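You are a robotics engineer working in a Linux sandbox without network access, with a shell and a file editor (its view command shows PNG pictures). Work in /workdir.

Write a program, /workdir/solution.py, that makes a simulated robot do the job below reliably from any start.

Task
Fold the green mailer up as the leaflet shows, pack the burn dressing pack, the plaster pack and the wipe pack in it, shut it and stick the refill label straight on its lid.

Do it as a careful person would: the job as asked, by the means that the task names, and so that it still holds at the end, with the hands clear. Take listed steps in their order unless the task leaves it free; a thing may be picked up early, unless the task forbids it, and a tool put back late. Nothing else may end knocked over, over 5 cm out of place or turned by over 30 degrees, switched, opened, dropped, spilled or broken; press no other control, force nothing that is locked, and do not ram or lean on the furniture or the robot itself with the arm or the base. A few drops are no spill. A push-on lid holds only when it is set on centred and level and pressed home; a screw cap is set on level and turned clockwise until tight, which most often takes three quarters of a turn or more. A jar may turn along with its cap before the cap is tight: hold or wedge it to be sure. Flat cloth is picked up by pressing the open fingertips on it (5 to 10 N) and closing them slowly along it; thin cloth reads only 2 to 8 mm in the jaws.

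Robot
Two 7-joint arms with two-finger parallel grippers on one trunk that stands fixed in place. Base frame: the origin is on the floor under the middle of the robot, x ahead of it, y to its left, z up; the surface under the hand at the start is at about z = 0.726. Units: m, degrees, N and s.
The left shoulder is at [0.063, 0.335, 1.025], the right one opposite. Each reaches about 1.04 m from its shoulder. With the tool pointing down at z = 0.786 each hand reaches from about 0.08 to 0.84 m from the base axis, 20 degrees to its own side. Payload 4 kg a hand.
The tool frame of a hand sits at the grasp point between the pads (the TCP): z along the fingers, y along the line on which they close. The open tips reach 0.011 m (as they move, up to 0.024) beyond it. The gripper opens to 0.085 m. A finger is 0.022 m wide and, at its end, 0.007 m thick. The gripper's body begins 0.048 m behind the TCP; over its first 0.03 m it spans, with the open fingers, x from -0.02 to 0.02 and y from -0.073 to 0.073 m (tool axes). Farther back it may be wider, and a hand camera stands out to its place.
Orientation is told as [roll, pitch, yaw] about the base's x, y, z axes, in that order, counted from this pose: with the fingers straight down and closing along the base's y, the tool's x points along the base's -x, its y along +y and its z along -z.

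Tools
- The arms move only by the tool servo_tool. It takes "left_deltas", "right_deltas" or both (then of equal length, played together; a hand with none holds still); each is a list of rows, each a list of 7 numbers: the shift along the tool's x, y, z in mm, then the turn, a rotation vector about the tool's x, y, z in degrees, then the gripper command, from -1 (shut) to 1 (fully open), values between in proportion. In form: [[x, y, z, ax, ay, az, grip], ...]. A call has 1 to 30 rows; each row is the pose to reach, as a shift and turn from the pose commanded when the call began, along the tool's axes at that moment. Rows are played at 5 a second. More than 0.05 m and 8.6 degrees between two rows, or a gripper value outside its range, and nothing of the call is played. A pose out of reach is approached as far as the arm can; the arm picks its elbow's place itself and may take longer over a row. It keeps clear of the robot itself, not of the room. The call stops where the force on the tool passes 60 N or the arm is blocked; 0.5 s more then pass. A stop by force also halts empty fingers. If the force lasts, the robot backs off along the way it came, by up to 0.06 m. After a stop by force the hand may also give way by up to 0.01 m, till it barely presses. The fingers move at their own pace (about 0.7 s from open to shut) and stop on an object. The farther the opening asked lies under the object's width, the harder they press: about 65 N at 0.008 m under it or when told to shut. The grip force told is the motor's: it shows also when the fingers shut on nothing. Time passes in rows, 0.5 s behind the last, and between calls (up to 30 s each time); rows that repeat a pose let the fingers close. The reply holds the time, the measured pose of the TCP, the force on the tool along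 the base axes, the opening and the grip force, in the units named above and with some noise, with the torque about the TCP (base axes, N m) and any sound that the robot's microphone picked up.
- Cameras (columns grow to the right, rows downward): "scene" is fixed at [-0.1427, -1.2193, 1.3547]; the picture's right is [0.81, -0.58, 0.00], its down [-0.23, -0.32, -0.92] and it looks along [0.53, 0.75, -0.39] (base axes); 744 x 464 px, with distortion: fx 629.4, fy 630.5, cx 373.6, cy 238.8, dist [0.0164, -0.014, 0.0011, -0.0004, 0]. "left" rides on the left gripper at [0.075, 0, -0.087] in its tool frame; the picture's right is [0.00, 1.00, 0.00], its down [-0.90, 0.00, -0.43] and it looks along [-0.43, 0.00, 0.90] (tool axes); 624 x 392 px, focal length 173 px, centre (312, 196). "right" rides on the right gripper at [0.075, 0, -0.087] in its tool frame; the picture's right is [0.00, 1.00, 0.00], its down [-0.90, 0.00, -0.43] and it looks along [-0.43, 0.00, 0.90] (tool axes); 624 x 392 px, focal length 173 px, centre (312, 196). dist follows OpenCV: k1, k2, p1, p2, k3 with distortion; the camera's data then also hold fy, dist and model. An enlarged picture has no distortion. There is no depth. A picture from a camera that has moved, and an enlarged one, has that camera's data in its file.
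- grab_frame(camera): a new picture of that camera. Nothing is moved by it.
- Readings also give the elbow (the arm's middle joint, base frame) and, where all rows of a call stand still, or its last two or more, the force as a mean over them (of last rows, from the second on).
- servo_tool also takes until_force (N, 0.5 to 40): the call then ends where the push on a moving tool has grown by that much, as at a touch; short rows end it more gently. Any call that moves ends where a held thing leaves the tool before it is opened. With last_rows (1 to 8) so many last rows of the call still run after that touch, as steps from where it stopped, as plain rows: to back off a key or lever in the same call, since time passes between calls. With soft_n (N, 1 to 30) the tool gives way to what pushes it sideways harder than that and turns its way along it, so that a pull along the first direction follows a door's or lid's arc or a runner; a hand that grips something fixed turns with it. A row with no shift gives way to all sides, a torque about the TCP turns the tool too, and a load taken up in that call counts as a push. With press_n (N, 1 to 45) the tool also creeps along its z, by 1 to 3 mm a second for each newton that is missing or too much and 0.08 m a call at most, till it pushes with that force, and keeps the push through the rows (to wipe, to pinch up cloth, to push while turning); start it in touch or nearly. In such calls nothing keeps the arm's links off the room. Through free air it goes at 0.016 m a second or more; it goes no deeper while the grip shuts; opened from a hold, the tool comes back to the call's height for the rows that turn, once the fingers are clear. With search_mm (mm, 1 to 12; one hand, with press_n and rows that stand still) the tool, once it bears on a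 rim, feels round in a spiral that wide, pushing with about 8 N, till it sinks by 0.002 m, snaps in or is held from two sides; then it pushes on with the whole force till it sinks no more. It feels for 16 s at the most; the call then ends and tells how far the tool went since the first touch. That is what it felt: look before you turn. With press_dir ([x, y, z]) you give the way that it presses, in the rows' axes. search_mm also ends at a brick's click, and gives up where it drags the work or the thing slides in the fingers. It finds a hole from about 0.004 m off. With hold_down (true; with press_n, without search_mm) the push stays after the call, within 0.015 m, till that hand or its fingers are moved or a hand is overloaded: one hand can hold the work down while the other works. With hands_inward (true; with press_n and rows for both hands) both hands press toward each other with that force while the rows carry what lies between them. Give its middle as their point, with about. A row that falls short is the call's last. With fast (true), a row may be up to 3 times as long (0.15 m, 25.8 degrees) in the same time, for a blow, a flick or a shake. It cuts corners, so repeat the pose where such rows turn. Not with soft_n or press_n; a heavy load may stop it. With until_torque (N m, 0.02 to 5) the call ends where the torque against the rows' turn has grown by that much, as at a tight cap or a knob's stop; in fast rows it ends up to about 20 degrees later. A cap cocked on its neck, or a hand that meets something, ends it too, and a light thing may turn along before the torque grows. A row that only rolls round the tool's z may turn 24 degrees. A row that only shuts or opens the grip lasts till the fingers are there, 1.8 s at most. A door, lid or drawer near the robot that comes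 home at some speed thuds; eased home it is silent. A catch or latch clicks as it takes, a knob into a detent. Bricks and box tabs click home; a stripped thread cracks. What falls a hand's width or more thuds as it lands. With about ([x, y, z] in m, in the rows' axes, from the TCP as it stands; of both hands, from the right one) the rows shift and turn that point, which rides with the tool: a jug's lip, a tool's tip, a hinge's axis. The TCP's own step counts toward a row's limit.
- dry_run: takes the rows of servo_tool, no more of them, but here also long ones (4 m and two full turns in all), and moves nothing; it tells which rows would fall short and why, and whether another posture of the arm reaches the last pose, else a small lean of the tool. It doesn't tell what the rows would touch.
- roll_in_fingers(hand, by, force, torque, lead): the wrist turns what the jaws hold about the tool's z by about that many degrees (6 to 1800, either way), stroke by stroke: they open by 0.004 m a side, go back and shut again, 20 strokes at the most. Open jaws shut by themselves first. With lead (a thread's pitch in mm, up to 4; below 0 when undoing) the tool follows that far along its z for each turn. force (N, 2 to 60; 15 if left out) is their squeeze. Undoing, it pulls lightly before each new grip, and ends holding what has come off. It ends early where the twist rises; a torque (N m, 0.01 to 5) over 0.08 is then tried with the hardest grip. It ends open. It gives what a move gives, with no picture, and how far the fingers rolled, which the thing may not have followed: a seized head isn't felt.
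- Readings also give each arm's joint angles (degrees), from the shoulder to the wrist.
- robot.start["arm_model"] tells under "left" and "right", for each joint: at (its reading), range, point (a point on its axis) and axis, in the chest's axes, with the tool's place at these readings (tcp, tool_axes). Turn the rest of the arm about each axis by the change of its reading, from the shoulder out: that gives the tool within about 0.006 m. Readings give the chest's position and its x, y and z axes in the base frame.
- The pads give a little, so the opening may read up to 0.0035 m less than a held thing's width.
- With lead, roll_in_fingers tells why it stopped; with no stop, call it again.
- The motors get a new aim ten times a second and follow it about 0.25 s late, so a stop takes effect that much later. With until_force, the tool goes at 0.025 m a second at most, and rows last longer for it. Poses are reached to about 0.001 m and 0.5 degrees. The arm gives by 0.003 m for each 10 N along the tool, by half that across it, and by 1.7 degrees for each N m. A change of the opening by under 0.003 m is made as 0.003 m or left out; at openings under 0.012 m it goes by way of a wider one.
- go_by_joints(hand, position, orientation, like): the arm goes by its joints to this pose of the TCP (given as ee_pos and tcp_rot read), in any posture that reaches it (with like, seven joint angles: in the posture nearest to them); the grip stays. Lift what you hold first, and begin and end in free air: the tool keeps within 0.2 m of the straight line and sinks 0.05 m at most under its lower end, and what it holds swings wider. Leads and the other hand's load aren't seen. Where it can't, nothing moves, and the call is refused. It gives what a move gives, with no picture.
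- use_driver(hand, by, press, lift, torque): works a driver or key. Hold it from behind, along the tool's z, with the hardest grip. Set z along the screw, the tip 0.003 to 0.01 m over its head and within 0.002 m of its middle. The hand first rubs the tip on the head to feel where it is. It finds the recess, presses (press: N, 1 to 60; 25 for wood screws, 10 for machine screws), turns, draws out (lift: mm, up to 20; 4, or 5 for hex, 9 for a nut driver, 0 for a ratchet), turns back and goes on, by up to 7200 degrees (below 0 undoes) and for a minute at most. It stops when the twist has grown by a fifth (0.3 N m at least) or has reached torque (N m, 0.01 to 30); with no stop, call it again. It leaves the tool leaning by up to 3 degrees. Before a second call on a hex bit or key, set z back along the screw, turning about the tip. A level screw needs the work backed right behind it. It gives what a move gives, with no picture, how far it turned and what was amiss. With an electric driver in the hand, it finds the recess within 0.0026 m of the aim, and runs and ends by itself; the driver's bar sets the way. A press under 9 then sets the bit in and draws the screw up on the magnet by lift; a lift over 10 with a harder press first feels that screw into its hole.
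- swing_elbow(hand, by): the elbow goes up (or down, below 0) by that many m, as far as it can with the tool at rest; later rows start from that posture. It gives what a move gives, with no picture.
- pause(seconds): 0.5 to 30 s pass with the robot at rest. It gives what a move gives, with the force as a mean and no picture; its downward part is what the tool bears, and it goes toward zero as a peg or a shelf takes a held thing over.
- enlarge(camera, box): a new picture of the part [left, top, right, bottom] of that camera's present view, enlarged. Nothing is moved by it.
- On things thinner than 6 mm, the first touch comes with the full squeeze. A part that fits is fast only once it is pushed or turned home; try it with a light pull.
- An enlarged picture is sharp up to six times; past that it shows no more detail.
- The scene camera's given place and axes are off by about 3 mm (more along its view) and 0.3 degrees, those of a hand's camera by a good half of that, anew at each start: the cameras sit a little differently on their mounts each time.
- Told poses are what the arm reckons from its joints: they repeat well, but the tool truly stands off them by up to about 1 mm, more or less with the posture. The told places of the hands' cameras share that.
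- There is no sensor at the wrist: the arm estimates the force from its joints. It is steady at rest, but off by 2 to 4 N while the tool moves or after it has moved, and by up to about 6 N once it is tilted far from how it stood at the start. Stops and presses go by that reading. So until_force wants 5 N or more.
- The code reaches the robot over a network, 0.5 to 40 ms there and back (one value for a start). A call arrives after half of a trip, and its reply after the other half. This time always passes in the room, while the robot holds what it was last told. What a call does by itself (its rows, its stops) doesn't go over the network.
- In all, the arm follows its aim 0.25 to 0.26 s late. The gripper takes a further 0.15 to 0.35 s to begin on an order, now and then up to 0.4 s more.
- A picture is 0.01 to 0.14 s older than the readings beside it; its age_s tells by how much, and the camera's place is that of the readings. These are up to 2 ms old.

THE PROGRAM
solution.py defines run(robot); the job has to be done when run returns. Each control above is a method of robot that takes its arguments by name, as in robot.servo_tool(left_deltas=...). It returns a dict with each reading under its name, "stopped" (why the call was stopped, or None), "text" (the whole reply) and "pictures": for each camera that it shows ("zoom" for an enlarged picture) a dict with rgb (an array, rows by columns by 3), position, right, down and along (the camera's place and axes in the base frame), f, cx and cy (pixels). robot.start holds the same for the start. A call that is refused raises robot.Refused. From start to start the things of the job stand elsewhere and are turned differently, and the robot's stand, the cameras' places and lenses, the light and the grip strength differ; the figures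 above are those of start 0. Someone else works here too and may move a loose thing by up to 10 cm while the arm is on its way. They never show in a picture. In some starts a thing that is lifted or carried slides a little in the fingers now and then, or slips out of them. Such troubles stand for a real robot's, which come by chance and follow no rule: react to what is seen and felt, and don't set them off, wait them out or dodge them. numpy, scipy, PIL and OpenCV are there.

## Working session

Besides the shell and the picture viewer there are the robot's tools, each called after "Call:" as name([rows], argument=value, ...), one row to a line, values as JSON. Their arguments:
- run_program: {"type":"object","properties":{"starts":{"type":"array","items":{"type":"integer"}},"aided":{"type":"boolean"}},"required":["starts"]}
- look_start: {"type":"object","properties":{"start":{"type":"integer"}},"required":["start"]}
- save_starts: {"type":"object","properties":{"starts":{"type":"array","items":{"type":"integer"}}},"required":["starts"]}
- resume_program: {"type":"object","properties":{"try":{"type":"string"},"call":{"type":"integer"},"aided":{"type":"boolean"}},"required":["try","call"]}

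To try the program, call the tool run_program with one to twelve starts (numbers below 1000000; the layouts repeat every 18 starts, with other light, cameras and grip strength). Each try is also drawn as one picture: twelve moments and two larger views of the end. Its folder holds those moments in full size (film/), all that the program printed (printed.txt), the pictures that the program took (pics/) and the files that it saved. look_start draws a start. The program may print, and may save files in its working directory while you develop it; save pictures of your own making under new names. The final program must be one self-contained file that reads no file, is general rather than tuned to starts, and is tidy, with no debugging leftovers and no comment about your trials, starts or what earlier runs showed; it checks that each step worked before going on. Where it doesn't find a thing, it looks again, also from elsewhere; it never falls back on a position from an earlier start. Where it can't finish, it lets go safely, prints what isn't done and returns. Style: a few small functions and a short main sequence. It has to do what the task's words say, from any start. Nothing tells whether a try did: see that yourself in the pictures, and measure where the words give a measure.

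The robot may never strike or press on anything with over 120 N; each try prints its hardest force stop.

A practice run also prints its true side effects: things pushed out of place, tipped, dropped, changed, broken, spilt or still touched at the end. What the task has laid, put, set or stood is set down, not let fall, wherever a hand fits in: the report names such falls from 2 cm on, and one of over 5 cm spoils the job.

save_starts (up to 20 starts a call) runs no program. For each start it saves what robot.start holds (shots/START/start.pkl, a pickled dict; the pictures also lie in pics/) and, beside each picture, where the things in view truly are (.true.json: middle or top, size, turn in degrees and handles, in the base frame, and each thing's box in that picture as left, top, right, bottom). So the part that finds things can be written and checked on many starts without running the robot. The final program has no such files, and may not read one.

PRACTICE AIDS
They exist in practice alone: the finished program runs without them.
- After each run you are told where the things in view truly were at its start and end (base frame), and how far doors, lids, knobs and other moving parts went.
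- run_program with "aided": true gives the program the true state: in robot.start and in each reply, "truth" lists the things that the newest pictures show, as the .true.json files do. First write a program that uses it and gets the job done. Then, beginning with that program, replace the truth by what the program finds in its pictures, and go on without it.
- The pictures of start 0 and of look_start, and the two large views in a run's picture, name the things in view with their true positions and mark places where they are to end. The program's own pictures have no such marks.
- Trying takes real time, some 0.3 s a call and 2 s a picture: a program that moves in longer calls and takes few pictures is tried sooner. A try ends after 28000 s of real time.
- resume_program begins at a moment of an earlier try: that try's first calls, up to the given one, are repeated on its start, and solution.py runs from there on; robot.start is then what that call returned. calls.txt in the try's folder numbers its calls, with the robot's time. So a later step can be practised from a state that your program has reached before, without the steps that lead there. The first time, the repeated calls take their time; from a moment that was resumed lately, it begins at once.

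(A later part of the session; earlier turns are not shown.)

```bash
cd /workdir && cat src/c_vision.py src/d_slide.py
```

```text
# ---------------------------------------------------------------- seeing

CELL = 4.0
GRID = np.stack(np.meshgrid(np.arange(240, 1040, CELL), np.arange(-900, 900, CELL),
                            indexing="ij"), -1)


def cells(points):
    index = ((points[..., :2] - GRID[0, 0]) / CELL).round().astype(int)
    return tuple(np.moveaxis(index.clip(0, np.subtract(GRID.shape[:2], 1)), -1, 0))


def patch(us, vs, count=12):
    """Points spread over a rectangle."""
    return level(np.stack(np.meshgrid(np.linspace(*us, count), np.linspace(*vs, count)), -1), 0)


def rectangle(us, vs):
    return patch(us, vs, 2).reshape(4, 3)[[0, 1, 3, 2]]


class View:
    """A hand camera's picture. Its colours are log ratios, counted from those of the table."""

    def __init__(self, picture, table_z, tint=None):
        self.eye, self.focal = vec(*picture["position"]) * 1000, picture["f"]
        self.axes = vec(picture["right"], picture["down"], picture["along"])
        self.centre = vec(picture["cx"], picture["cy"]) - 0.5
        r, g, b = cv2.split(np.log(cv2.GaussianBlur(picture["rgb"].astype("f4"), (0, 0), 0.7) + 3))
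        self.colours = np.dstack([r - g, b - g, (r + g + b) / 3])
        self.tint = self.table_tint(table_z) if tint is None else tint
        self.colours -= self.tint
        red, blue, light = cv2.split(self.colours)
        green = np.clip(8 * np.minimum(-red - 0.2, 0.1 - blue - 0.35 * red), -1, 1)
        green[(light < -1.2) & (green < 0.5) | (light < -2.4)] = 0
        self.scores = {"green": green, "pale": -green,
                       "warm": np.where(light > -1.7, np.tanh(5 * (red - 0.12)), -1),
                       "blue": np.where(light > -1.7, np.tanh(6 * (blue - 0.25 * red - 0.3)), -1)}

    def table_tint(self, table_z):
        seen = self.sample(self.colours, patch((460, 840), (-700, 500), 80) + (0, 0, table_z))
        seen = seen[(seen[..., 0] > -0.2) & (seen[..., 2] > 4)]
        check(len(seen), "the table is not in view")
        tint = np.median(seen, 0)
        for _ in range(5):
            off = np.linalg.norm((seen - tint)[:, :2], axis=1)
            tint = np.median(seen[off <= np.median(off)], 0)
        return tint

    def project(self, points):
        seen = (points - self.eye) @ self.axes.T
        return self.centre + self.focal * seen[..., :2] / np.maximum(seen[..., 2:], 10)

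    def sample(self, image, points):
        return cv2.remap(image, self.project(points).astype("f4"), None, cv2.INTER_LINEAR,
                         borderValue=(np.nan,) * 3)

    def cover(self, colour, outlines):
        """How much of a colour the near faces of some cards take in, less the other colours."""
        mask = np.zeros(self.colours.shape[:2], "u1")
        for outline in outlines:
            normal = np.linalg.svd(outline - outline[0])[2][2]
            face = outline + normal * np.sign((self.eye - outline[0]) @ normal) * CARD / 2
            cv2.fillPoly(mask, [(self.project(face) * 16).round().astype("i4")], 255, cv2.LINE_AA, 4)
        return float((mask * self.scores[colour]).sum(dtype=float))


def snapshot(rig, side, around=None):
    """A hand camera's view, enlarged on some points if they are given."""
    view = View(rig.call("grab_frame", camera=HANDS[side])["pictures"][HANDS[side]], rig.table_z)
    if around is None:
        return view
    spots, size = view.project(around).reshape(-1, 2), vec(*view.colours.shape[1::-1])
    corners = np.r_[(spots.min(0) - 12).clip(0, size - 60), (spots.max(0) + 12).clip(60, size)]
    reply = rig.call("enlarge", camera=HANDS[side], box=corners.astype(int).tolist())
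    return View(reply["pictures"]["zoom"], rig.table_z, view.tint)


def overview(rig, side, y, x=520):
    """Takes a hand high over the table, with its camera looking down."""
    rig.approach(side, [Pose((x, y, rig.table_z + 350), lean(0, 0, 15))])
    rig.jaws(side, 0)


def mailer_outlines(box):
    frames = panel_frames(box)
    return [to_world(box, level(panel[3], 0) @ frames[name][0].T + frames[name][1])
            for name, panel in PANELS.items()]


def search(views, colour, shape, z, allowed=True):
    """Tries a flat shape all over the table in every turn; gives its best frame and mean score."""
    plan = np.max([np.nan_to_num(view.sample(view.scores[colour], level(GRID, z)), nan=-0.5)
                   for view in views], 0)
    plan, found = np.where(allowed, plan, -1), []
    for yaw in range(-180, 180, 6):
        stamp = np.zeros((161, 161), "f4")
        for outline in shape(dict(x=0, y=0, z=0, yaw=yaw)):
            cv2.fillPoly(stamp, [(outline[:, 1::-1] / CELL + 80).round().astype("i4")], 1)
        match = cv2.filter2D(plan, -1, stamp / stamp.sum(), borderType=cv2.BORDER_CONSTANT)
        found.append((match.max(), *GRID.reshape(-1, 2)[match.argmax()], yaw))
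    score, x, y, yaw = max(found)
    return dict(x=x, y=y, z=z, yaw=yaw), score


def fit(views, colour, shape, frame, polish=600, **steps):
    """Changes a frame's values, by ever smaller steps, till its shape covers a colour best."""
    def changed(counts):
        return {**frame, **{name: frame[name] + n * steps[name] for name, n in zip(steps, counts)}}

    def misfit(counts):
        trial = changed(counts)
        outlines, likely = shape(trial), all(-10 <= trial.get(name, 0) <= 115 for name in PANELS)
        return -sum(view.cover(colour, outlines) for view in views) if likely else 1e12

    steps = {"x": 6, "y": 6, "yaw": 3, **steps}
    counts, ways = np.zeros(len(steps)), np.eye(len(steps))
    best = misfit(counts)
    for scale in (1, 0.5, 0.25):
        before = None
        while best != before:
            before = best
            for way in np.r_[ways, -ways] * scale:
                if (value := misfit(counts + way)) < best:
                    counts, best = counts + way, value
    found = optimize.minimize(misfit, counts, method="Nelder-Mead", options=dict(
        initial_simplex=np.r_[[counts], counts + ways / 2], xatol=0.02, fatol=np.inf, maxfev=polish))
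    return {**changed(found.x), "cover": -found.fun}


def look(rig, box, **creases):
    """Measures the mailer's place and its loose creases, beginning with the angles given."""
    box.update(creases)
    loose = {crease: 20 for crease in PANELS if crease in box and crease not in box["fixed"]}
    for _ in range(3):
        before = dict(box)
        views = [snapshot(rig, side, np.vstack(mailer_outlines(box))) for side in HANDS]
        match = functools.partial(fit, views, "green", mailer_outlines)
        around = [{**box, **shifted(box, *spot), "yaw": box["yaw"] + turn} for turn in (-25, 0, 25)
                  for spot in patch((-105, 105), (-105, 105), 7).reshape(-1, 3)]
        likely = max(around, key=lambda f: sum(v.cover("green", mailer_outlines(f)) for v in views))
        rough = match(likely, 30), match(box, 30, x=0, y=0, yaw=0, **loose)
        box.update(max((match(frame, **loose) for frame in rough), key=lambda f: f["cover"]))
        if apart(box, before) < 20:
            return
    raise Trouble("the mailer is not to be seen")


def find_printed(rig, side, colour, length, width, z, allowed):
    """Finds a thing by its coloured band. The frame is the band's, with the small print at -u."""
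    def band(frame):
        return [to_world(frame, rectangle((-width / 2, width / 2), (-length / 2, length / 2)))]

    def colours(frame, us):
        spots = to_world(frame, patch(us, (-0.42 * length, 0.42 * length), 60))
        return np.nan_to_num(view.sample(view.colours, spots)).T

    def small_print(frame):
        light = colours(frame, (-width / 2 - 21, -width / 2 - 3))[2]
        return np.minimum(abs(np.diff(light, 2)), 0.15).mean()

    frame, score = search([snapshot(rig, side)], colour, band, z, allowed)
    if score < 0.2:
        return None
    view = snapshot(rig, side, to_world(frame, rectangle((-45, 45), (-60, 60))))
    frame = fit([view], colour, band, frame)
    red, blue, _ = colours(frame, (-width / 3, width / 3)).mean((1, 2))
    frame["hue"] = azimuth((red + 0.05, blue - 0.13))
    return max(frame, {**frame, "yaw": wrap(frame["yaw"] + 180)}, key=small_print)


def near(frame, us, vs):
    """The cells of the table that lie within these distances of a frame's origin."""
    return (abs(to_frame(frame, level(GRID, 0))[..., :2]) < (us, vs)).all(-1)


# ---------------------------------------------------------------- the table

class Bench:
    """The table top as seen from above: its front edge and the room that is left on it."""

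    def __init__(self, views, box):
        blank = np.zeros(GRID.shape[:2], "u1")
        for outline in mailer_outlines(box):
            cv2.fillPoly(blank, [np.stack(cells(outline)[::-1], 1).astype("i4")], 1)
        blank = ndimage.binary_dilation(blank, iterations=3)
        red, blue, light = np.moveaxis([view.sample(cv2.GaussianBlur(view.colours, (0, 0), 1),
                                                    level(GRID, box["z"])) for view in views], 3, 0)
        foreign = np.where((light < -1.1) | (red > 0.2), 1, np.clip((blue - red) / 0.16, 0, 1))
        foreign[:, blank] = np.nan
        rise = np.nansum(sum(np.roll(foreign, k, 1) - np.roll(foreign, -k, 1) for k in (1, 3)), 0)
        line = level(np.outer(np.arange(-480, 480, CELL), (0, 1)), 0)
        self.edge = max((dict(x=x, y=0, z=0, yaw=yaw) for x in range(340, 500, 2)
                         for yaw in np.arange(-14, 14, 0.4)),
                        key=lambda edge: rise[cells(to_world(edge, line))].sum())
        taken = (np.fmin.reduce(foreign) > 0.45) & (self.depth(GRID) > 10)
        taken = ndimage.binary_opening(ndimage.binary_fill_holes(taken), np.ones((5, 5)))
        self.room = ndimage.distance_transform_edt(~taken) * CELL
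        bare = GRID[(np.fmin.reduce(foreign) < 0.3) & (abs(self.depth(GRID) - 60) < 40)][:, 1]
        self.left_end = np.percentile(bare, 99)

    def depth(self, points):
        return (points[..., :2] - (self.edge["x"], 0)) @ heading(self.edge["yaw"])

    def clearance(self, frame, points):
        return self.room[cells(to_world(frame, points))].min()

    def best_place(self, places, footprint, best_y=0):
        """Of the places with room enough for a footprint, the handiest."""
        return max(places, key=lambda place: min(self.clearance({**place, "z": 0}, footprint), 40)
                   - 0.05 * abs(place["y"] - best_y))

    def place_at_edge(self):
        spots = to_world(self.edge, [(130 - OVERHANG, v, 0) for v in range(-300, 300, 4)])
        return self.best_place([dict(x=x, y=y, yaw=self.edge["yaw"]) for x, y, _ in spots],
                               np.vstack([RIM, RIM + (40, 0, 0)]))

    def place_for_side(self, side):
        places = [dict(x=np.clip(63 + np.sqrt(660 ** 2 - (335 + abs(y)) ** 2), 520, 600), y=y, yaw=0)
                  for y in range(-240, 200, 4)]
        return self.best_place([{**place, "x": place["x"] + max(
            80 - self.depth(vec(place["x"], place["y"])), 0)} for place in places],
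            patch((-70, 70), (-70, 320) if side == LEFT else (-225, 225), 40))

    def place_for_lid(self):
        return self.best_place([dict(x=630, y=y, yaw=0) for y in range(-200, 200, 4)],
                               patch((-70, 70), (-110, 130), 20), -44)

    def way(self, box, goal):
        """Frames that take the flat blank to a goal, round whatever else is on the table."""
        def middle(frame):
            return vec(frame["x"], frame["y"]) + 58 * heading(frame["yaw"])

        shift, turn = middle(goal) - middle(box), wrap(goal["yaw"] - box["yaw"])
        count = int(max(abs(turn) / 4, np.linalg.norm(shift) / 10)) + 2
        detours = patch((-120, 120), (-120, 120), 31)[..., :2]
        costs, stages = [], []
        for part in [0] * 5 + [*np.linspace(0, 1, count)] + [1] * 3:
            yaw = box["yaw"] + part * turn
            spots = middle(box) + part * shift + detours - 58 * heading(yaw)
            rim, notches = (spots[..., None, :] + points[:, :2] @ rot("z", yaw)[:2, :2].T
                            for points in (RIM, NOTCHES))
            cost = (np.maximum(25 - self.room[cells(rim)].min(-1), 0) ** 2
                    + np.maximum(110 - self.depth(spots + 58 * heading(yaw)), 0) ** 2
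                    + np.maximum(15 - self.depth(notches).min(-1), 0)
                    + 0.2 * np.linalg.norm(detours, axis=-1))
            costs.append(cost + ndimage.minimum_filter(costs[-1], 3) if costs
                         else 1e9 * abs(detours).sum(-1))
            stages.append((spots, yaw))
        way, index = [], (15, 15)
        for cost, (spots, yaw) in zip(costs[::-1], stages[::-1]):
            steps = abs(detours - detours[index]).max(-1) < (9 if way else 1)
            index = np.unravel_index(np.where(steps, cost, np.inf).argmin(), cost.shape)
            way.insert(0, dict(x=spots[index][0], y=spots[index][1], yaw=yaw))
        return way


OVERHANG = 36
RIM = level(np.vstack([np.linspace(corner, following, 6) for *_, outline in PANELS.values()
                       for corner, following in zip(outline, outline[1:] + outline[:1])]), 0)
NOTCHES = vec(*itertools.product((-61.5, 61.5), (-151.5, 151.5)))


def survey(rig):
    """Finds the flat blank and maps the table."""
    for x in (520, 600, 440):
        for side in sorted(HANDS, key=lambda side: side * rig.aim[side].tip[1]):
            overview(rig, side, 220 * side, x)
        views = [snapshot(rig, side) for side in HANDS]
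        box, score = search(views, "green", mailer_outlines, rig.table_z)
        if score > 0.6:
            box = fit(views, "green", mailer_outlines, box, z=4)
            bench = Bench(views, box)
            rig.table_z, rig.width[LEFT] = box["z"], bench.left_end
            return bench, {**box, "fixed": set()}
    raise Trouble("the flat mailer is not to be seen")


def in_notch(frame, side, notch, slack, height):
    """The pose, in the base frame, of a fingertip in a corner between an ear and a side wall."""
    corner = to_world(frame, (*side * notch, height))
    reach = corner[:2] - (63, 335 * side)
    axes = rot("z", azimuth(reach)) @ lean(-90 * side, 0, max(np.linalg.norm(reach) - 640, 0) / 5.5)
    ways = rot("z", frame["yaw"]).T * vec(*np.sign(side * notch), 1)[:, None]
    return Pose(corner + (tip_extent(axes, ways) + (slack, slack, 0)) @ ways, axes)


def slide_blank(rig, bench, box):
    """Two fingertips in opposite notches slide the blank till its front wall overhangs the edge."""
    def stretch(notch):
        askew = [abs(wrap(azimuth(notch) + frame["yaw"] - 90)) for frame in way]
        count = np.argmax(vec(*askew, 180) > 72)
        return count, -max(askew[:count + 1])

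    def fingers(*stops):
        return {side: [in_notch({**box, **frame}, side, notch, *rest) for frame, *rest in stops]
                for side in HANDS}

    goal = bench.place_at_edge()
    for _ in range(6):
        way = bench.way(box, goal)
        notch = max(NOTCHES, key=stretch)
        way = way[:stretch(notch)[0]]
        slide = [(frame, 1.2, -1) for frame in way + way[-1:] * 2]
        leave = [(way[-1], 6, 1), (way[-1], 6, 30), (way[-1], 6, 200)]
        paths = fingers((box, 12, 200), (box, 12, 0), *slide, *leave)
        for side in sorted(HANDS, key=lambda side: -side * paths[side][0].tip[1]):
            rig.approach(side, paths[side], box["y"])
        rig.follow(fingers((box, 12, 120)))
        look(rig, box)
        if apart(box, way[0]) > 8:
            continue
        rig.follow(fingers((box, 12, 12)))
        rig.table_z = box["z"] = np.mean([rig.feel(side, 25) for side in HANDS])
        rig.follow(fingers((box, 12, -1), (box, 1.2, -1)), step=5)
        rig.follow(fingers(*slide), step=9)
        rig.follow(fingers(*leave))
        box.update(way[-1])
        look(rig, box)
        if apart(box, goal) < 8 and abs(wrap(box["yaw"] - goal["yaw"])) < 3:
            box["yaw"] = wrap(box["yaw"])
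            return
    raise Trouble("the blank does not come to the table's edge")
```

```bash
cd /workdir && cat src/e_fold.py src/f_packs.py
```

```text
# ---------------------------------------------------------------- folding the mailer

HOLD = Pose((-62, 45, 42), lean(-90, 30))


def aloft(axes, gap=0):
    """A pose beside the mailer and higher than its open lid."""
    return Pose((-20, 230, 310), axes, gap)


def square(box, *creases):
    """Notes that these creases are now held at a right angle."""
    box.update(dict.fromkeys(creases, 90), fixed=box["fixed"].union(creases))


def hold_front(rig, box, side):
    """Pinches the front wall and stands it upright, which holds the whole mailer."""
    way = [aloft(lean(-90, 20, 15), 60), HOLD.opened(60).backed(80)]
    rig.prepare(box, side, way + [HOLD])
    rig.move(box, {side: way})
    rig.pinch(box, {side: HOLD}, 60, 40, aside=(-60 * heading(box["front"])[0], 0, 0))


def leave_front(rig, box, side):
    rig.release([side], 50, 60)
    rig.move(box, {side: [aloft(lean(-90, 20, 15))]})


def press_down(rig, box, side, way, force):
    """Takes a hand along a way and leaves it pressing down at the end."""
    rig.prepare(box, side, way)
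    rig.move(box, {side: way})
    rig.move(box, {side: way[-1:] * 6}, press_n=force, hold_down=True,
             press_dir=(-way[-1].mirrored(side).axes[2]).tolist())


def fold_front(rig, bench, box):
    """One hand presses on the base; the other comes up under the overhanging front wall."""
    lifter = RIGHT if box["y"] > 0 else LEFT
    ramp, pressing = lean(0, 0, 35), lean(-90, 30)

    def under_edge(angle, depth):
        edge = vec(-62, 30, 0) + rot("y", angle) @ (-68, 0, 0)
        return Pose(edge + ramp @ (-11, 0, depth), ramp)

    def on_face(angle, near):
        return pushing("front", (-119, 30), lean(0, 0, near), front=angle)

    press = Pose((50, 50, CARD + 1 + tip_extent(pressing, vec(0, 0, 1))), pressing)
    down = [aloft(lean(-90, 20, 15)), press.moved(0, 0, 40), press.moved(0, 0, 9), press]
    come = [aloft(lean(0, 0, 10)), Pose((-100, 60, 130), lean(0, 0, 15)),
            Pose((-155, 30, 40), ramp), Pose((-155, 30, -25), ramp)]
    fold = ([under_edge(-4, 18)] + [under_edge(a, 18 - a / 8) for a in range(0, 56, 5)]
            + [on_face(a, np.interp(a, (60, 110), (35, 15))) for a in range(62, 147, 7)])
    leave = [on_face(a, 15) for a in range(140, 60, -10)] + [Pose((-115, 30, 55), lean(0, 0, 15))]
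    rig.prepare(box, lifter, come + fold + leave + come[1::-1])
    press_down(rig, box, -lifter, down, 35)
    rig.move(box, {lifter: come})
    rig.move(box, {lifter: fold}, step=8)
    rig.wait(10)
    rig.move(box, {lifter: leave}, step=12)
    rig.move(box, {lifter: come[1::-1], -lifter: [press.moved(0, 0, 90), down[0]]})
    look(rig, box, front=78)
    check(box["front"] > 60, "the front wall does not stand")


def fold_back(rig, bench, box):
    """The left hand tips the blank up; the right takes a back ear and creases the wall by it."""
    def offered(pose, back):
        pose = pose.turned(rot("x", np.interp(back, (0, 55), (15, 0))), (0, -200, 0))
        turn = rot("z", box["yaw"] + np.interp(back, (0, 90), (26, 0)))
        return pose.turned(turn).moved(np.interp(back, (0, 90), (5, 35)), 0, 0)

    def on_ear(back, ear=0):
        return offered(pinching("left_back_ear", (104, 126), rot("y", 90) @ lean(-90, 65),
                                back=back, left_back_ear=ear), back)

    fold = [on_ear(a, np.interp(a, (120, 150), (0, -35)))
            for a in np.linspace(box.setdefault("back", 0), 150, 16)]
    come = [fold[0].opened(45).backed(60).moved(*shift) for shift in ((-80, 0, 200), (0, 0, 40))]
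    ease = [on_ear(*angles) for angles in ((140, -20), (130, 0), (120, 10), (105, 5), (92, 0))]
    leave = [ease[-1].backed(90), aloft(lean(-90, 30, 10))]
    hold_front(rig, box, LEFT)
    rig.prepare(box, RIGHT, come + fold + ease + leave)
    rig.move(box, {RIGHT: come})
    rig.move(box, {LEFT: [offered(HOLD.mirrored(), 0).mirrored()]}, turn=3)
    rig.pinch(box, {RIGHT: fold[0]}, 45, 45)
    leave_front(rig, box, LEFT)
    rig.move(box, {RIGHT: fold}, turn=5)
    rig.wait(10)
    rig.move(box, {RIGHT: ease}, turn=5)
    rig.release([RIGHT], 40, 55)
    rig.move(box, {RIGHT: leave})
    box.update(x=box["x"] + 35, yaw=0)
    look(rig, box, back=85, front=77)
    check(box["back"] > 65, "the back wall does not stand")


def carry(rig, box, side, place):
    """Slides the mailer, held by its front wall, to another place."""
    box.update(place)
    rig.move(box, {side: [HOLD]}, step=12, turn=3)


def fold_ears(rig, bench, box, side):
    """Sweeps both ears of a side far inward with a fingertip, so that they spring back square."""
    def front(angle):
        return pushing("left_front_ear", (-98, 140), lean(-90, 10 - angle / 16),
                       front=90, left_front_ear=angle)

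    def back(angle):
        axes = lean(np.interp(angle, (30, 140), (0, 80)), np.interp(angle, (55, 165), (45, 5)),
                    np.interp(angle, (0, 50, 165), (-10, 5, 24)))
        return pushing("left_back_ear", (82, 140), axes, left_back_ear=angle,
                       back=np.interp(angle, (0, 30, 90, 165), (88, 92, 86, 80)))

    sweep = [*range(0, 166, 15), *[165] * 12, 150, 120, 90, 70]
    come = [aloft(lean(-90, 10, 10)), front(0).moved(-25, 0, 70)]
    fold = ([front(0).moved(-25, 0, 0)] + [front(a) for a in sweep] + [front(70).moved(0, 10, 70)]
            + [back(0).moved(*shift) for shift in ((0, 70, 50), (35, 45, 10), (35, 0, 0))]
            + [back(a) for a in sweep] + [back(70).moved(-20, 60, 60)])
    leave = [aloft(lean(0, 25, 15))]
    hold_front(rig, box, -side)
    carry(rig, box, -side, bench.place_for_side(side))
    rig.prepare(box, side, come + fold + leave)
    rig.move(box, {side: come})
    rig.move(box, {side: fold}, step=13)
    rig.move(box, {side: leave})
    leave_front(rig, box, -side)
    ears = {f"{HANDS[side]}_{wall}_ear": 90 for wall in ("front", "back")}
    look(rig, box, front=box["front"], back=box["back"], **ears)
    check(all(box[ear] > 25 for ear in ears), "an ear still stands out")
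    square(box, *ears)


def across(out, near=15):
    """Tool axes with the jaws across a side wall, leaning clear of the lid."""
    return rot("x", -out) @ lean(0, 0, near)


def raise_side(rig, bench, box, side):
    """One hand tips the mailer up; the other takes the end of the side wall and creases it."""
    pivot, tilt = (200, 12) if side == RIGHT else (100, 18)

    def tipped(pose, outer):
        return pose.turned(rot("x", tilt * max(1 - outer / 35, 0)), (0, -pivot, 0))

    def on_wall(outer, bend=0):
        return tipped(pinching("left_inner", (-12, 222), across(90), left_outer=outer,
                               left_top=bend / 2, left_inner=bend / 2), outer)

    angles = (0, 9, 18, 27, 35, 45, 55, 65, 75, 85, 92, 95)
    come = [aloft(across(45)), on_wall(0).opened(45).backed(45).moved(0, 0, 40)]
    fold = [on_wall(a, min(a / 7, 5, 95 - a)) for a in angles]
    hold = [tipped(HOLD.mirrored(), a).mirrored() for a in angles]
    ease = [on_wall(a) for a in (85, 75, 65, 58)]
    leave = [aloft(across(25))]
    hold_front(rig, box, -side)
    rig.prepare(box, side, come + fold + ease + leave)
    rig.move(box, {side: come})
    rig.move(box, {-side: hold[:1]}, turn=4)
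    rig.pinch(box, {side: fold[0]}, 45, 35)
    rig.move(box, {side: fold, -side: hold}, turn=5)
    rig.wait(4)
    rig.move(box, {side: ease}, turn=5)
    rig.release([side], 40, 40)
    rig.move(box, {side: leave})
    leave_front(rig, box, -side)
    outer = HANDS[side] + "_outer"
    look(rig, box, front=box["front"], back=box["back"], **{outer: 48})
    check(box[outer] > 30, "the side wall does not stand")
    rig.clicks = 0


def stand_back_wall(rig, box, side):
    """Pushes the back wall upright by the tuck flap, so that the side wall can pass its ear."""
    axes = lean(-90, 50)
    behind = 95 + 200 * heading(box["back"])[0]
    come = [aloft(lean(-90, 40, 10)), Pose((behind, 140, 250), axes), Pose((behind, 60, 195), axes)]
    push = [Pose((u, 60, 203), axes) for u in (45, 50, 55, 60, 65, 75)]
    leave = [Pose((75, 140, 250), axes), come[0]]
    rig.prepare(box, side, come + push + leave)
    rig.move(box, {side: come})
    rig.move(box, {side: push}, step=10)
    rig.move(box, {side: leave})


def roll_side(rig, bench, box, side):
    """Open jaws roll the inner wall over the ears and squeeze it in; the palm presses it home."""
    def jaw(v, h, out, gap, near=15):
        middle = vec(1.7 * near - 37.5, v, h) + across(out)[:, 1] * gap / 2
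        return Pose(middle, across(out, near), gap)

    hand = HANDS[side]
    end = vec(-12, 98, 0) + vec(0, *heading(box[hand + "_outer"])) * 144
    come = [aloft(across(45), 30), Pose(end + (0, 35, 30), across(45), 30),
            Pose(np.maximum(end + (0, 35, -40), (-12, 0, 30)), across(50), 30)]
    roll = [jaw(*row) for row in (
        (150, 36, 66, 64), (125, 37, 66, 64), (101, 37, 62, 64), (101, 37, 62, 54),
        (101, 37, 62, 44), *[(101, 37, 62, 32)] * 8, (100, 36, 45, 40), (100, 35, 35, 44),
        (100, 32, 25, 44), (100, 28, 18, 42), (100, 22, 10, 40), (100, 17, 0, 36))]
    squeeze = [jaw(100, 18, 0, 28, 23)] * 2 + [jaw(99.5, 21, 0, 8.5, 23)] * 8
    seat = [jaw(99.5, h, 0, 8.5, 23) for h in (-5, -5, -5, -5, 21)]
    leave = [seat[-1].opened(26).moved(0, 0, h) for h in (0, 0, 0, 0, 80)] + [aloft(across(0))]
    box.setdefault(hand + "_inner", 0)
    hold_front(rig, box, -side)
    if side == RIGHT:
        stand_back_wall(rig, box, side)
    rig.prepare(box, side, come + roll + squeeze + seat + leave)
    rig.move(box, {side: come})
    rig.move(box, {side: roll}, step=7, turn=4)
    for _ in range(3):
        rig.move(box, {side: squeeze}, step=7, turn=4)
        rig.move(box, {side: seat}, step=3)
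        if rig.clicks:
            break
    rig.move(box, {side: leave}, step=20)
    leave_front(rig, box, -side)
    check(rig.clicks, "the side wall's tabs did not click home")
    square(box, "front", "back", hand + "_outer", hand + "_top", hand + "_inner")
    look(rig, box)


def centre_box(rig, bench, box):
    """Between the open fingers of both hands the box slides to where they can work on it."""
    def beside(v, h):
        return Pose((-8, v, h), lean(90, 22, 18), 56)

    place = bench.place_for_lid()
    come = [aloft(lean(90, 22, 18)), beside(165, 130), beside(135, 80), beside(130, 35)]
    for _ in range(3):
        if apart(box, place) < 25 and abs(box["yaw"]) < 6:
            return
        for side in sorted(HANDS, key=lambda side: -side * (box["y"] - place["y"])):
            rig.approach(side, [pose.placed(frame, side) for frame, way in (
                (box, come), ({**box, **place}, come[::-1])) for pose in way], box["y"])
        rig.move(box, dict.fromkeys(HANDS, come))
        rig.move(box, dict.fromkeys(HANDS, [beside(106, 35)]), step=6)
        box.update(place)
        rig.move(box, dict.fromkeys(HANDS, [beside(106, 35)] * 2), step=12, turn=3)
        rig.move(box, dict.fromkeys(HANDS, come[::-1]))
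        look(rig, box)
    raise Trouble("the box does not come along")

# ---------------------------------------------------------------- packing

PACKS = (("warm", 96, 52), ("warm", 88, 50), ("blue", 82, 54))
PACK_HEIGHT, TRAY_FLOOR = 16, 4


def see_pack(rig, box, number, allowed):
    """A pack's frame, with u along it and away from the right shoulder, or None."""
    colour, length, width = PACKS[number]
    band = find_printed(rig, RIGHT, colour, length, width / 2, box["z"] + TRAY_FLOOR + PACK_HEIGHT,
                        allowed & ~near(box, 75, 110))
    if band:
        x, y, _ = to_world(band, (-width / 4, 0, 0))
        outward = azimuth((x - 63, y + 335))
        return {**band, "x": x, "y": y, "z": box["z"] + TRAY_FLOOR,
                "yaw": outward + wrap(band["yaw"] + 90 - outward, 180)}


def find_pack(rig, bench, box, number):
    """Of two packs in warm colours, the redder is the burn dressing."""
    alike = sum(other[0] == PACKS[number][0] for other in PACKS[number:])
    for y, x in ((-400, 520), (-280, 600), (-520, 480), (-150, 450)):
        overview(rig, RIGHT, y, x)
        allowed, found = abs(bench.depth(GRID) - 240) < 240, []
        while len(found) < alike and (pack := see_pack(rig, box, number, allowed)):
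            found.append(pack)
            allowed &= ~near(pack, 60, 36)
        if len(found) == alike:
            return max(found, key=lambda pack: pack["hue"])
    raise Trouble("the pack is not to be seen")


def grip_lightly(rig, side, width):
    """Shuts the jaws a little farther each time, till they just hold a light carton."""
    for gap in np.arange(width - 0.6, width - 5, -0.6):
        rig.jaws(side, gap + 7)
        rig.jaws(side, gap)
        if rig.reading(side, "grasp_force") > 3:
            rig.holding[side] = gap - 5
            return gap
    raise Trouble("the jaws missed the pack")


def put_in(rig, bench, box, number):
    """The right hand stacks a pack in the middle of the box."""
    def at(u, v, h, gap=74):
        return Pose((u, v, h + 8.5 + abs(stretch) / 3), lean(0, stretch, 22), gap)

    centre_box(rig, bench, box)
    pack, floor = find_pack(rig, bench, box, number), CARD + PACK_HEIGHT * number
    aside = to_frame(pack, vec(63, -335, 0))[1]
    stretch = np.interp(aside, (-730, -680, 680, 730), (6, 0, 0, -6))
    bring = [(-45, 190, 84), (-45, 0, 84), (1, 0, 80)]
    for _ in range(3):
        path = ([at(0, 0, h).placed(pack, RIGHT) for h in (130, 0, 84)]
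                + [at(*spot).placed(box, RIGHT) for spot in (*bring, (1, 0, floor))])
        rig.approach(RIGHT, path, pack["y"])
        rig.move(pack, {RIGHT: [at(-20, 0, 80)]})
        before, pack = pack, see_pack(rig, box, number, near(pack, 70, 45))
        check(pack, "the pack is no longer there")
        if apart(pack, before) < 12:
            break
    rig.move(pack, {RIGHT: [at(0, 0, 25)]})
    rig.move(pack, {RIGHT: [at(0, 0, 0)]}, until_force=8)
    gap = grip_lightly(rig, RIGHT, PACKS[number][2])
    rig.move(pack, {RIGHT: [at(0, 0, 84, gap)]}, step=15)
    rig.move(box, {RIGHT: [at(*spot, gap) for spot in bring]}, step=25)
    rig.move(box, {RIGHT: [at(1, 0, floor + 6, gap)]}, until_force=8)
    rig.move(box, {RIGHT: [at(1, 0, floor - 2, gap)]}, step=4)
    rig.holding.clear()
    rig.jaws(RIGHT, gap + 14)
    rig.move(box, {RIGHT: [at(*spot, gap + 14) for spot in ((1, 0, 90), (-30, 0, 130))]}, step=20)
    colour, length, width = PACKS[number]
    inside = find_printed(rig, RIGHT, colour, length, width / 2,
                          box["z"] + floor + PACK_HEIGHT, near(box, 65, 95))
    rig.move(box, {RIGHT: [at(-45, 230, 200, gap + 14)]})
    check(inside, "the pack is not in the box")
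```

```bash
cd /workdir && cat src/g_lid.py src/h_label.py src/z_main.py; cat dev/hook.py; cat dev/ed.py dev/lg.sh dev/res.py dev/pk.py
```

```text
# ---------------------------------------------------------------- shutting the lid

def fold_wings(rig, bench, box):
    """Both hands fold a wing each and tilt the lid till the wings are inside the side walls."""
    def on_wing(wing, lid=0):
        return pinching("left_wing", (212, 124), rot("y", 90) @ lean(-90, 12),
                        back=90, lid=lid, left_wing=wing)

    centre_box(rig, bench, box)
    come = [Pose((30, 175, 300), lean(-90, 5, 8), 50), on_wing(0).opened(50).moved(0, 40, 70)]
    fold = ([on_wing(a) for a in range(3, 95, 7)]
            + [on_wing(np.interp(a, (25, 50), (94, 90)), a) for a in range(5, 51, 5)])
    free = fold[-1].opened(22).backed(32)
    leave = [Pose((-60, 105, 130), lean(0, 0, 40)), Pose((-35, 170, 170), lean(0, 0, 20)),
             Pose((-20, 180, 300), lean(0, 0, 15))]
    for side in HANDS:
        rig.prepare(box, side, come + fold + [free] + leave)
    rig.move(box, dict.fromkeys(HANDS, come))
    rig.pinch(box, dict.fromkeys(HANDS, on_wing(0)), 50, 35)
    rig.move(box, dict.fromkeys(HANDS, fold))
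    rig.wait(8)
    rig.release(HANDS, 22, 32)
    rig.move(box, dict.fromkeys(HANDS, leave), step=20)
    square(box, "left_wing", "right_wing")
    look(rig, box, lid=28)
    check(box["lid"] > 15, "the wings are not inside the walls")


def pin_box(rig, box):
    """The left hand presses on its side wall. Gives that hand's way back."""
    press = Pose((-15, 92, 76), lean(0, 40))
    way = [aloft(lean(0, 20, 10)), press.moved(0, 70, 90), press.moved(0, 6, 10)]
    press_down(rig, box, LEFT, way + [press], 28)
    return way[::-1]


def fold_tuck(rig, bench, box):
    """The right hand takes the tuck flap from the side and creases it."""
    def on_tuck(tuck):
        return pinching("tuck", (284, 64), rot("y", 90) @ lean(90, 90),
                        back=90, lid=box["lid"], tuck=tuck)

    if box.setdefault("tuck", 0) > 40:
        return
    centre_box(rig, bench, box)
    fold = [on_tuck(a) for a in np.linspace(box["tuck"], 97, 12)]
    come = [aloft(fold[0].axes), fold[0].opened(46).backed(90)]
    ease = [on_tuck(a) for a in range(90, 50, -8)]
    leave = [ease[-1].backed(110), aloft(lean(45, 30, 10))]
    rig.prepare(box, RIGHT, come + fold + ease + leave)
    unpin = pin_box(rig, box)
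    rig.move(box, {RIGHT: come})
    rig.pinch(box, {RIGHT: fold[0]}, 46, 35)
    rig.move(box, {RIGHT: fold}, turn=6)
    rig.wait(10)
    rig.move(box, {RIGHT: ease}, turn=6)
    rig.release([RIGHT], 28, 45)
    rig.move(box, {RIGHT: leave, LEFT: unpin})
    look(rig, box, tuck=55)
    check(box["tuck"] > 40, "the tuck flap is not creased")


def shut_lid(rig, bench, box):
    """With one finger on the tuck flap and one on the lid, the right hand leads the flap in."""
    def by_pad(panel, u, gap, **creases):
        turn, shift = panel_frames(dict(back=90, **creases))[panel]
        middle = rot("y", -22) @ (gap / 2 if panel == "tuck" else -gap / 2, 0, 0)
        return Pose(turn @ (u, -35, -CARD / 2) + shift + middle, lean(90, 0, 22), gap)

    def astride(lid, tuck):
        down_flap = min((48 * heading(lid - 22)[0] - 2) / heading(tuck)[1], 45)
        return by_pad("tuck", 250 + down_flap, 48, lid=lid, tuck=tuck)

    centre_box(rig, bench, box)
    stops = (box["lid"], box["tuck"] - 12), (45, 90), (50, 118), (62, 118), (69, 106)
    lead = [astride(*angles) for leg in zip(stops, stops[1:]) for angles in np.linspace(*leg, 6)[1:]]
    shut = [by_pad("lid", 206, 70, lid=lid) for lid in (70, 75, 80, 85, 90, 92)]
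    press = [Pose((-45, 0, LID_HEIGHT + h), lean(90, 0, 10)) for h in (40, 10, -7, -7, -7, 20)]
    come = [aloft(lean(45, 10, 15), 48), lead[0].moved(0, 30, 80), lead[0].moved(0, 0, 25)]
    rig.prepare(box, RIGHT, come + lead + shut + press)
    unpin = pin_box(rig, box)
    rig.move(box, {RIGHT: come})
    rig.move(box, {RIGHT: lead}, step=5)
    rig.move(box, {RIGHT: shut}, step=3)
    rig.move(box, {RIGHT: [shut[-1].moved(0, 0, 45)], LEFT: unpin})
    rig.move(box, {RIGHT: press}, step=6)
    rig.move(box, {RIGHT: [aloft(lean(0, 10, 15))]})
    look(rig, box, lid=90, tuck=90)
    check(box["lid"] > 86, "the lid is not shut")


# ---------------------------------------------------------------- the label

FEEDER_HEIGHT, LID_HEIGHT = 75.5, 70.5
BEND = vec(-15, 0, 0)
WATCH = Pose((-15, -15, 140), lean(0, 12, 12))


def see_label(rig, z, allowed):
    """The label's frame, with u toward its green heading, or None."""
    band = find_printed(rig, LEFT, "green", 102, 24, z, allowed)
    return band and shifted(band, -34, 0, 0)


def find_label(rig, bench, box):
    z = box["z"] + FEEDER_HEIGHT
    allowed = ~near(box, 90, 130) & (abs(bench.depth(GRID) - 200) < 220)
    for y, x in ((330, 520), (250, 600), (420, 480)):
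        overview(rig, LEFT, y, x)
        if label := see_label(rig, z, allowed):
            return label
    raise Trouble("the label is not to be seen")


def measure_label(rig, side, expected, tilt=0, droop=0):
    """The frame of the label, from its white part as it shows against the lid."""
    def white(frame):
        return [to_world(frame, BEND + rectangle(us, (-51, 51)) @ rot("y", angle).T)
                for us, angle in (((-31, 0), tilt), ((0, 37), tilt + droop))]

    view = snapshot(rig, side, to_world(expected, patch((-80, 80), (-90, 90))))
    label = fit([view], "pale", white, expected)
    spots = to_world(label, patch((-40, 10), (-45, 45)))
    check(view.sample(view.scores["pale"], spots).mean() > 0.3, "the label is not over the lid")
    return label


def label_spot(box):
    return shifted(box, 0, -20, LID_HEIGHT)


def dab(u, v, axes):
    return [Pose((u, v, h), axes) for h in (8, -6, -6, -6, 8)]


def lay_label(rig, bench, box):
    """The right hand peels the label off by a corner and lays it on the lid; the left pins it."""
    def by_corner(tilt, u=0, h=0, peel=0, gap=0):
        axes = rot("z", -slant) @ lean(-90, 0, 90)
        pose = Pose((-26 - 11 * heading(slant)[1], 32, 0), axes, gap).turned(rot("y", tilt), BEND)
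        return pose.turned(rot("x", peel), (0, 32, 0)).moved(u, 0, h)

    def peels_off():
        rig.move(label, {RIGHT: tug})
        return rig.aim[RIGHT].tip[2] - rig.measured(RIGHT, 0).tip[2] < 2.8

    if box.get("labelled"):
        return
    centre_box(rig, bench, box)
    label = find_label(rig, bench, box)
    slant = np.clip(58 - label["yaw"], 35, 75)
    come = [by_corner(4, -50, 200).backed(60), by_corner(4, -40, 40, gap=22)]
    tug = [by_corner(0, 0, -1)] * 2 + [by_corner(0, 0, 0, 5)] * 4 + [by_corner(0, 0, 9, 5)] * 2
    lift = [by_corner(0, 0, 20, 5), by_corner(15, -10, 70)]
    lay = [by_corner(*row) for row in ((15, 15, 70), (15, 15, 45), (22, 8, 30), (30, 3, 20),
                                       (37, 1, 10), (42, 0, 2))]
    rig.approach(RIGHT, [pose.placed(label, RIGHT) for pose in come + [by_corner(4)] + lift]
                 + [pose.placed(label_spot(box), RIGHT) for pose in lay])
    for _ in range(3):
        rig.follow({RIGHT: [come[1].placed(label, RIGHT)], LEFT: [WATCH.moved(*origin(label))]})
        before, label = label, see_label(rig, label["z"], near(label, 160, 160) & ~near(box, 90, 130))
        check(label, "the label is no longer there")
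        if apart(label, before) < 12:
            break
    rig.move(label, {RIGHT: [by_corner(4, -30, gap=22)]})
    rig.move(label, {RIGHT: [by_corner(2, gap=22)]}, until_force=7)
    rig.move(label, {RIGHT: [by_corner(2)] * 5})
    check(rig.gap(RIGHT) > 0.25, "the jaws missed the label")
    rig.holding[RIGHT] = 0.25
    check(any(peels_off() for _ in range(8)), "the label does not peel off")
    rig.move(label, {RIGHT: lift[:1]}, until_force=8)
    rig.move(label, {RIGHT: lift[1:]}, step=10)
    rig.move(label_spot(box), {RIGHT: lay[:1], LEFT: [WATCH]}, step=25)
    look(rig, box)
    spot = label_spot(box)
    rig.move(spot, {RIGHT: lay[:2], LEFT: [WATCH]}, step=10)
    hover = shifted(spot, 15, 0, 45)
    held = measure_label(rig, LEFT, hover, 15, 24)
    aim = {**shifted(hover, *to_frame(held, origin(spot))), "yaw": 2 * spot["yaw"] - held["yaw"]}
    rig.move(aim, {RIGHT: lay[1:]}, step=4, turn=3)
    over, pin, *_ = dab(36, 0, WATCH.axes)
    rig.move(spot, {LEFT: [over.moved(0, 0, 90), over]})
    rig.move(spot, {LEFT: [pin]}, step=3)
    rig.holding.clear()
    box["labelled"] = True
    free = lay[-1].opened(12).moved(*(rot("y", 42) @ (0, 0, 6)))
    rig.move(aim, {RIGHT: [free] * 4 + [free.backed(45)]}, step=3)
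    rig.move(spot, {RIGHT: [free.backed(120).moved(0, 0, 120)], LEFT: [WATCH]})
    rig.move(box, {LEFT: [aloft(WATCH.axes)], RIGHT: [aloft(free.axes)]})


def press_label(rig, bench, box):
    """The right hand presses the label on all over, then looks whether it sits straight."""
    spot, come = label_spot(box), [WATCH.moved(0, 150, 100), WATCH]
    dabs = [pose for v in (0, 34, -34) for u in (0, 30, -30) for pose in dab(u, v, lean(0))]
    rig.prepare(spot, RIGHT, come + dabs)
    rig.move(spot, {RIGHT: come + dabs[:1]})
    rig.move(spot, {RIGHT: dabs}, step=7)
    rig.move(spot, {RIGHT: [WATCH]})
    look(rig, box, lid=90)
    check(box["lid"] > 86, "the lid has come open")
    label = measure_label(rig, RIGHT, label_spot(box))
    check(abs(label["yaw"] - box["yaw"]) < 5 and apart(label, label_spot(box)) < 14,
          "the label sits askew")

# ---------------------------------------------------------------- the job

def side_steps(side):
    hand = HANDS[side]
    return [(f"fold the {hand} ears in", fold_ears, side),
            (f"raise the {hand} wall", raise_side, side),
            (f"roll the {hand} wall in", roll_side, side)]


STEPS = [("slide the blank to the table's edge", slide_blank),
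         ("fold the front wall", fold_front), ("fold the back wall", fold_back),
         *side_steps(RIGHT), *side_steps(LEFT),
         ("pack the burn dressing pack", put_in, 0), ("pack the plaster pack", put_in, 1),
         ("pack the wipe pack", put_in, 2), ("fold the lid's wings", fold_wings),
         ("fold the tuck flap", fold_tuck), ("shut the lid", shut_lid),
         ("lay the label on the lid", lay_label), ("press the label on", press_label)]


def attempt(rig, bench, box, name, step, *arguments):
    """Does a step. After a mishap it lets go, looks how things stand and begins the step again."""
    for number in range(5):
        try:
            if number:
                look(rig, box, **{crease: box[crease] for crease in PANELS if crease in box})
            return step(rig, bench, box, *arguments)
        except Trouble as trouble:
            print(f"Trying to {name}: {trouble}.")
            rig.let_go()
    raise Trouble("a step keeps failing")


def run(robot):
    rig, to_do = Rig(robot), list(STEPS)
    try:
        bench, box = survey(rig)
        while to_do:
            attempt(rig, bench, box, *to_do[0])
            to_do.pop(0)
    except Trouble as trouble:
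        print(f"Stopped, as {trouble}. Not done:", ", ".join(name for name, *_ in to_do))



# ======== DEV HOOK
import inspect, pickle, time, traceback, builtins
_log = open("log.txt", "w")
def log(*a): _log.write(" ".join(str(x) for x in a) + "\n"); _log.flush()
def _short(n):
    n = n.replace("green mailer ", "")
    return {"front wall": "F", "back wall": "B", "lid": "lid", "tuck flap": "tuck"}.get(n, "".join(w[0] for w in n.split()))
def _i(a): return str(np.round(a).astype(int).tolist()).replace(" ", "")
class Spy:
    def __init__(s, robot):
        s.r, s.start, s.Refused, s.n, s.T, s.scene, s.pics = robot, robot.start, robot.Refused, 0, {}, None, []
        s.take(robot.start)
    def take(s, r):
        s.live = {t["name"]: t for t in r.get("truth", [])}; s.T.update(s.live)
        if "scene" in r.get("pictures", {}): s.scene = r["pictures"]["scene"]
    def frame(s, name="green mailer"):
        t = s.T[name]; return dict(x=t["centre"][0] * 1000, y=t["centre"][1] * 1000, z=t["foot_top_z"][0] * 1000, yaw=wrap(t["yaw"] + 90))
    def __getattr__(s, name):
        def f(**kw):
            st = [x for x in inspect.stack(0)[1:] if x.function not in ("call", "play", "follow", "move", "wait", "<dictcomp>", "<listcomp>")]
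            who = "/".join(f"{x.function}" for x in st[1::-1]) + f":{st[0].lineno}"
            s.n += 1
            try: r = getattr(s.r, name)(**kw)
            except s.Refused as e: log(s.n, who, "REFUSED", e); raise
            s.take(r)
            if name in ("grab_frame", "enlarge"):
                if kw["camera"] != "scene":
                    p = dict(list(r["pictures"].values())[0]); p["rgb"] = cv2.imencode(".png", p["rgb"])[1]
                    pickle.dump(dict(n=s.n, who=[x.function for x in st[:5]], name=name, cam=kw["camera"], pic=p, T=dict(s.T), live=list(s.live)), open("pics.pkl", "ab"))
                return r
            o = f"{s.n} {who} t{r['time']:.0f}"
            if "z0" not in s.__dict__ and "green mailer" in s.T: s.z0 = s.frame()["z"]
            B = dict(s.frame(), z=s.z0) if "green mailer" in s.T else dict(x=0, y=0, z=0, yaw=0)
            for h in ("left", "right"):
                if h + "_deltas" in kw or kw.get("hand") == h:
                    R = rot("xyz", r[h + "_tcp_rot"]) @ DOWN; g = r[h + "_finger_gap"] * 1000
                    o += f" {h[0].upper()}{_i(to_frame(B, vec(*r[h + '_ee_pos']) * 1000 + R[:, 2] * overreach(g)))}F{_i(r[h + '_force'])}g{g:.1f}/{r[h + '_grasp_force']:.0f}"
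                    if name == "go_by_joints" or "out of reach" in r["text"]: o += " q" + _i(r[h + "_joint angles"])
            if "green mailer" in s.live: o += f" box{_i([B['x'], B['y'], B['yaw'], s.T['green mailer']['tilt']])}"
            now = {n: round(t["now"]) for n, t in s.T.items() if "now" in t}; old = s.__dict__.get("now", {}); s.now = now
            o += " " + " ".join(f"{_short(n)}={v}" for n, v in sorted(now.items()) if v != old.get(n, 0))
            for n, t in s.live.items():
                if n.endswith(("pack", "label", "feeder", "tray")):
                    k = _i([*vec(*t["centre"]) * 1000, t["yaw"], t["tilt"]])
                    if s.__dict__.setdefault("seen", {}).setdefault(n, k) != k: o += f" {n.split()[-2 + (not n.endswith('pack'))]}{k}"; s.seen[n] = k
            extra = [l for l in r["text"].split("\n") if not l.startswith(("stops so far", "time", "left_", "right_", "chest", "left joints", "right joints"))]
            log(o, *([">>", " ".join(extra)[:200]] if extra and name == "servo_tool" or r["stopped"] else []))
            return r
        return f
    def refresh(s):
        for c in ("left", "right", "scene"): s.n += 1; s.take(s.r.grab_frame(camera=c))
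    def snap(s, P, k=3.0):
        if s.scene is None: s.refresh()
        c = s.scene; d = vec(*P) / 1000 - c["position"]; z = d @ c["along"]; u, v = c["cx"] + c["f"] * (d @ c["right"]) / z, c["cy"] + c["f"] * (d @ c["down"]) / z
        Hh, W = c["rgb"].shape[:2]; w, h = W / k / 2, Hh / k / 2; u = min(max(u, w), W - w); v = min(max(v, h), Hh - h)
        s.n += 1; s.take(s.r.enlarge(camera="scene", box=[int(round(x)) for x in (u - w, v - h, u + w, v + h)]))
_look = look
TN = dict(front="front wall", back="back wall", lid="lid", tuck="tuck flap", **{f"{h}_{a}": f"{h} {b}" for h in ("left", "right") for a, b in (("front_ear", "front ear"), ("back_ear", "back ear"), ("outer", "outer wall"), ("top", "wall top"), ("inner", "inner wall"), ("wing", "lid wing"))})
def truebox(): return dict(spy.frame(), z=spy.frame()["z"] - .5, **{k: spy.T.get("green mailer " + n, {}).get("now", 0) for k, n in TN.items()})
def look(rig, box, **creases):
    t0 = time.process_time(); _look(rig, box, **creases)
    if not spy.T: return log("  LOOK", _i([box["x"], box["y"], box["yaw"]]), " ".join(f"{k}={box[k]:.0f}" for k in creases))
    t = truebox()
    log("  LOOK err", np.round([wrap(box[k] - t[k]) for k in ("x", "y", "z", "yaw")], 1).tolist(), " ".join(f"{k}={box[k]:.0f}/{t[k]:.0f}" for k in creases), f"{time.process_time() - t0:.0f}s")
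def _wrap(name, step):
    def f(rig, bench, box, *a):
        log("==", name, "after call", spy.n); pickle.dump((name, spy.n, bench.__dict__, dict(box), rig.table_z), open("state.pkl", "ab")); return step(rig, bench, box, *a)
    return f
STEPS = [(n, _wrap(n, f), *a) for n, f, *a in STEPS]
def print(*a): log("!!", *a); builtins.print(*[str(x)[:110] for x in a])
_run = globals().get("run")
def run(robot):
    global spy
    spy = Spy(robot)
    try: (globals().get("test") or _run)(spy)
    except Exception: log(traceback.format_exc()); builtins.print("EXC", traceback.format_exc().splitlines()[-1])
def SNAP(rig, f, k=5): spy.snap(origin(f) + (0, 0, 15), k)
_ml = measure_label
def measure_label(rig, side, expected, *a):
    f = _ml(rig, side, expected, *a); log("  LABEL", np.round(to_frame(expected, origin(f)), 1), round(f["yaw"] - expected["yaw"], 1)); return f
def ed(f,*pairs):
    import glob
    f=glob.glob('/workdir/src/'+f+'_*.py')[0] if len(f)==1 else '/workdir/'+f; s=open(f).read()
    for a,b in zip(pairs[::2],pairs[1::2]):
        assert s.count(a)==1,(s.count(a),a); s=s.replace(a,b)
    open(f,'w').write(s)
#!/bin/bash
# lg.sh RUN[_startN] 'from' 'to' : part of a log without routine lines
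r=${1%%_*}; s=${1#*_}; [ "$s" = "$1" ] && s='*' || s=start$s
d=$(ls -d /workdir/runs/$(printf %03d $r)_$s | head -1)
sed -n "/${2:-==}/,/${3:-ZZZ}/p" $d/log.txt | grep -v 'hold_front\|leave_front\|approach.*\] $\|overview' | sed 's/^\([0-9]*\) [a-z_]*\//\1 /; s/g0.0\/[0-9]*//g' | cut -c1-${W:-170}
"""res.py RUN 'step name part' -> writes dev/x1.py that resumes at that step; prints the call number"""
import sys,pickle,glob
d=sorted(glob.glob(f'/workdir/runs/{int(sys.argv[1]):03d}_*'))[int(sys.argv[3]) if len(sys.argv)>3 else 0]; f=open(d+'/state.pkl','rb')
while 1:
    s=pickle.load(f)
    if sys.argv[2] in s[0]: break
pickle.dump(s,open('/workdir/dev/state.pkl','wb'))
import base64,zlib
open('/workdir/dev/x1.py','w').write(f'''
import base64, zlib
_S = pickle.loads(zlib.decompress(base64.b64decode({base64.b64encode(zlib.compress(pickle.dumps(s)))!r})))
def survey(rig):
    spy.n = _S[1]; bench = Bench.__new__(Bench); bench.__dict__.update(_S[2]); rig.table_z = _S[4]; rig.width[LEFT] = bench.left_end
    return bench, dict(_S[3])
STEPS = STEPS[[x[0] for x in STEPS].index(_S[0]):]
''')
print(d.split('/')[-1],s[0],'call',s[1])
import pickle,cv2,glob,numpy as np
def pics(d):
    f=open(d+'/pics.pkl','rb'); out=[]
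    try:
        while 1:
            p=pickle.load(f); p['pic']['rgb']=cv2.imdecode(p['pic']['rgb'],1); out.append(p)
    except EOFError: pass
    return out
def sheet(ims,cols=2,w=500,h=314,g=0.8):
    ims=[cv2.resize(np.ascontiguousarray(i),(w,h),interpolation=cv2.INTER_AREA) for i in ims]; ims+=[0*ims[0]]*(-len(ims)%cols)
    a=np.vstack([np.hstack(ims[i:i+cols]) for i in range(0,len(ims),cols)]); cv2.imwrite('/workdir/dev/m.png',(255*(a[...,::-1]/255.)**g).astype('u1'))
def film(d): return [cv2.imread(x)[...,::-1] for x in sorted(glob.glob(d+'/film/*'))]
def run(n): return sorted(glob.glob(f'/workdir/runs/{n:03d}_*'))[0]
```

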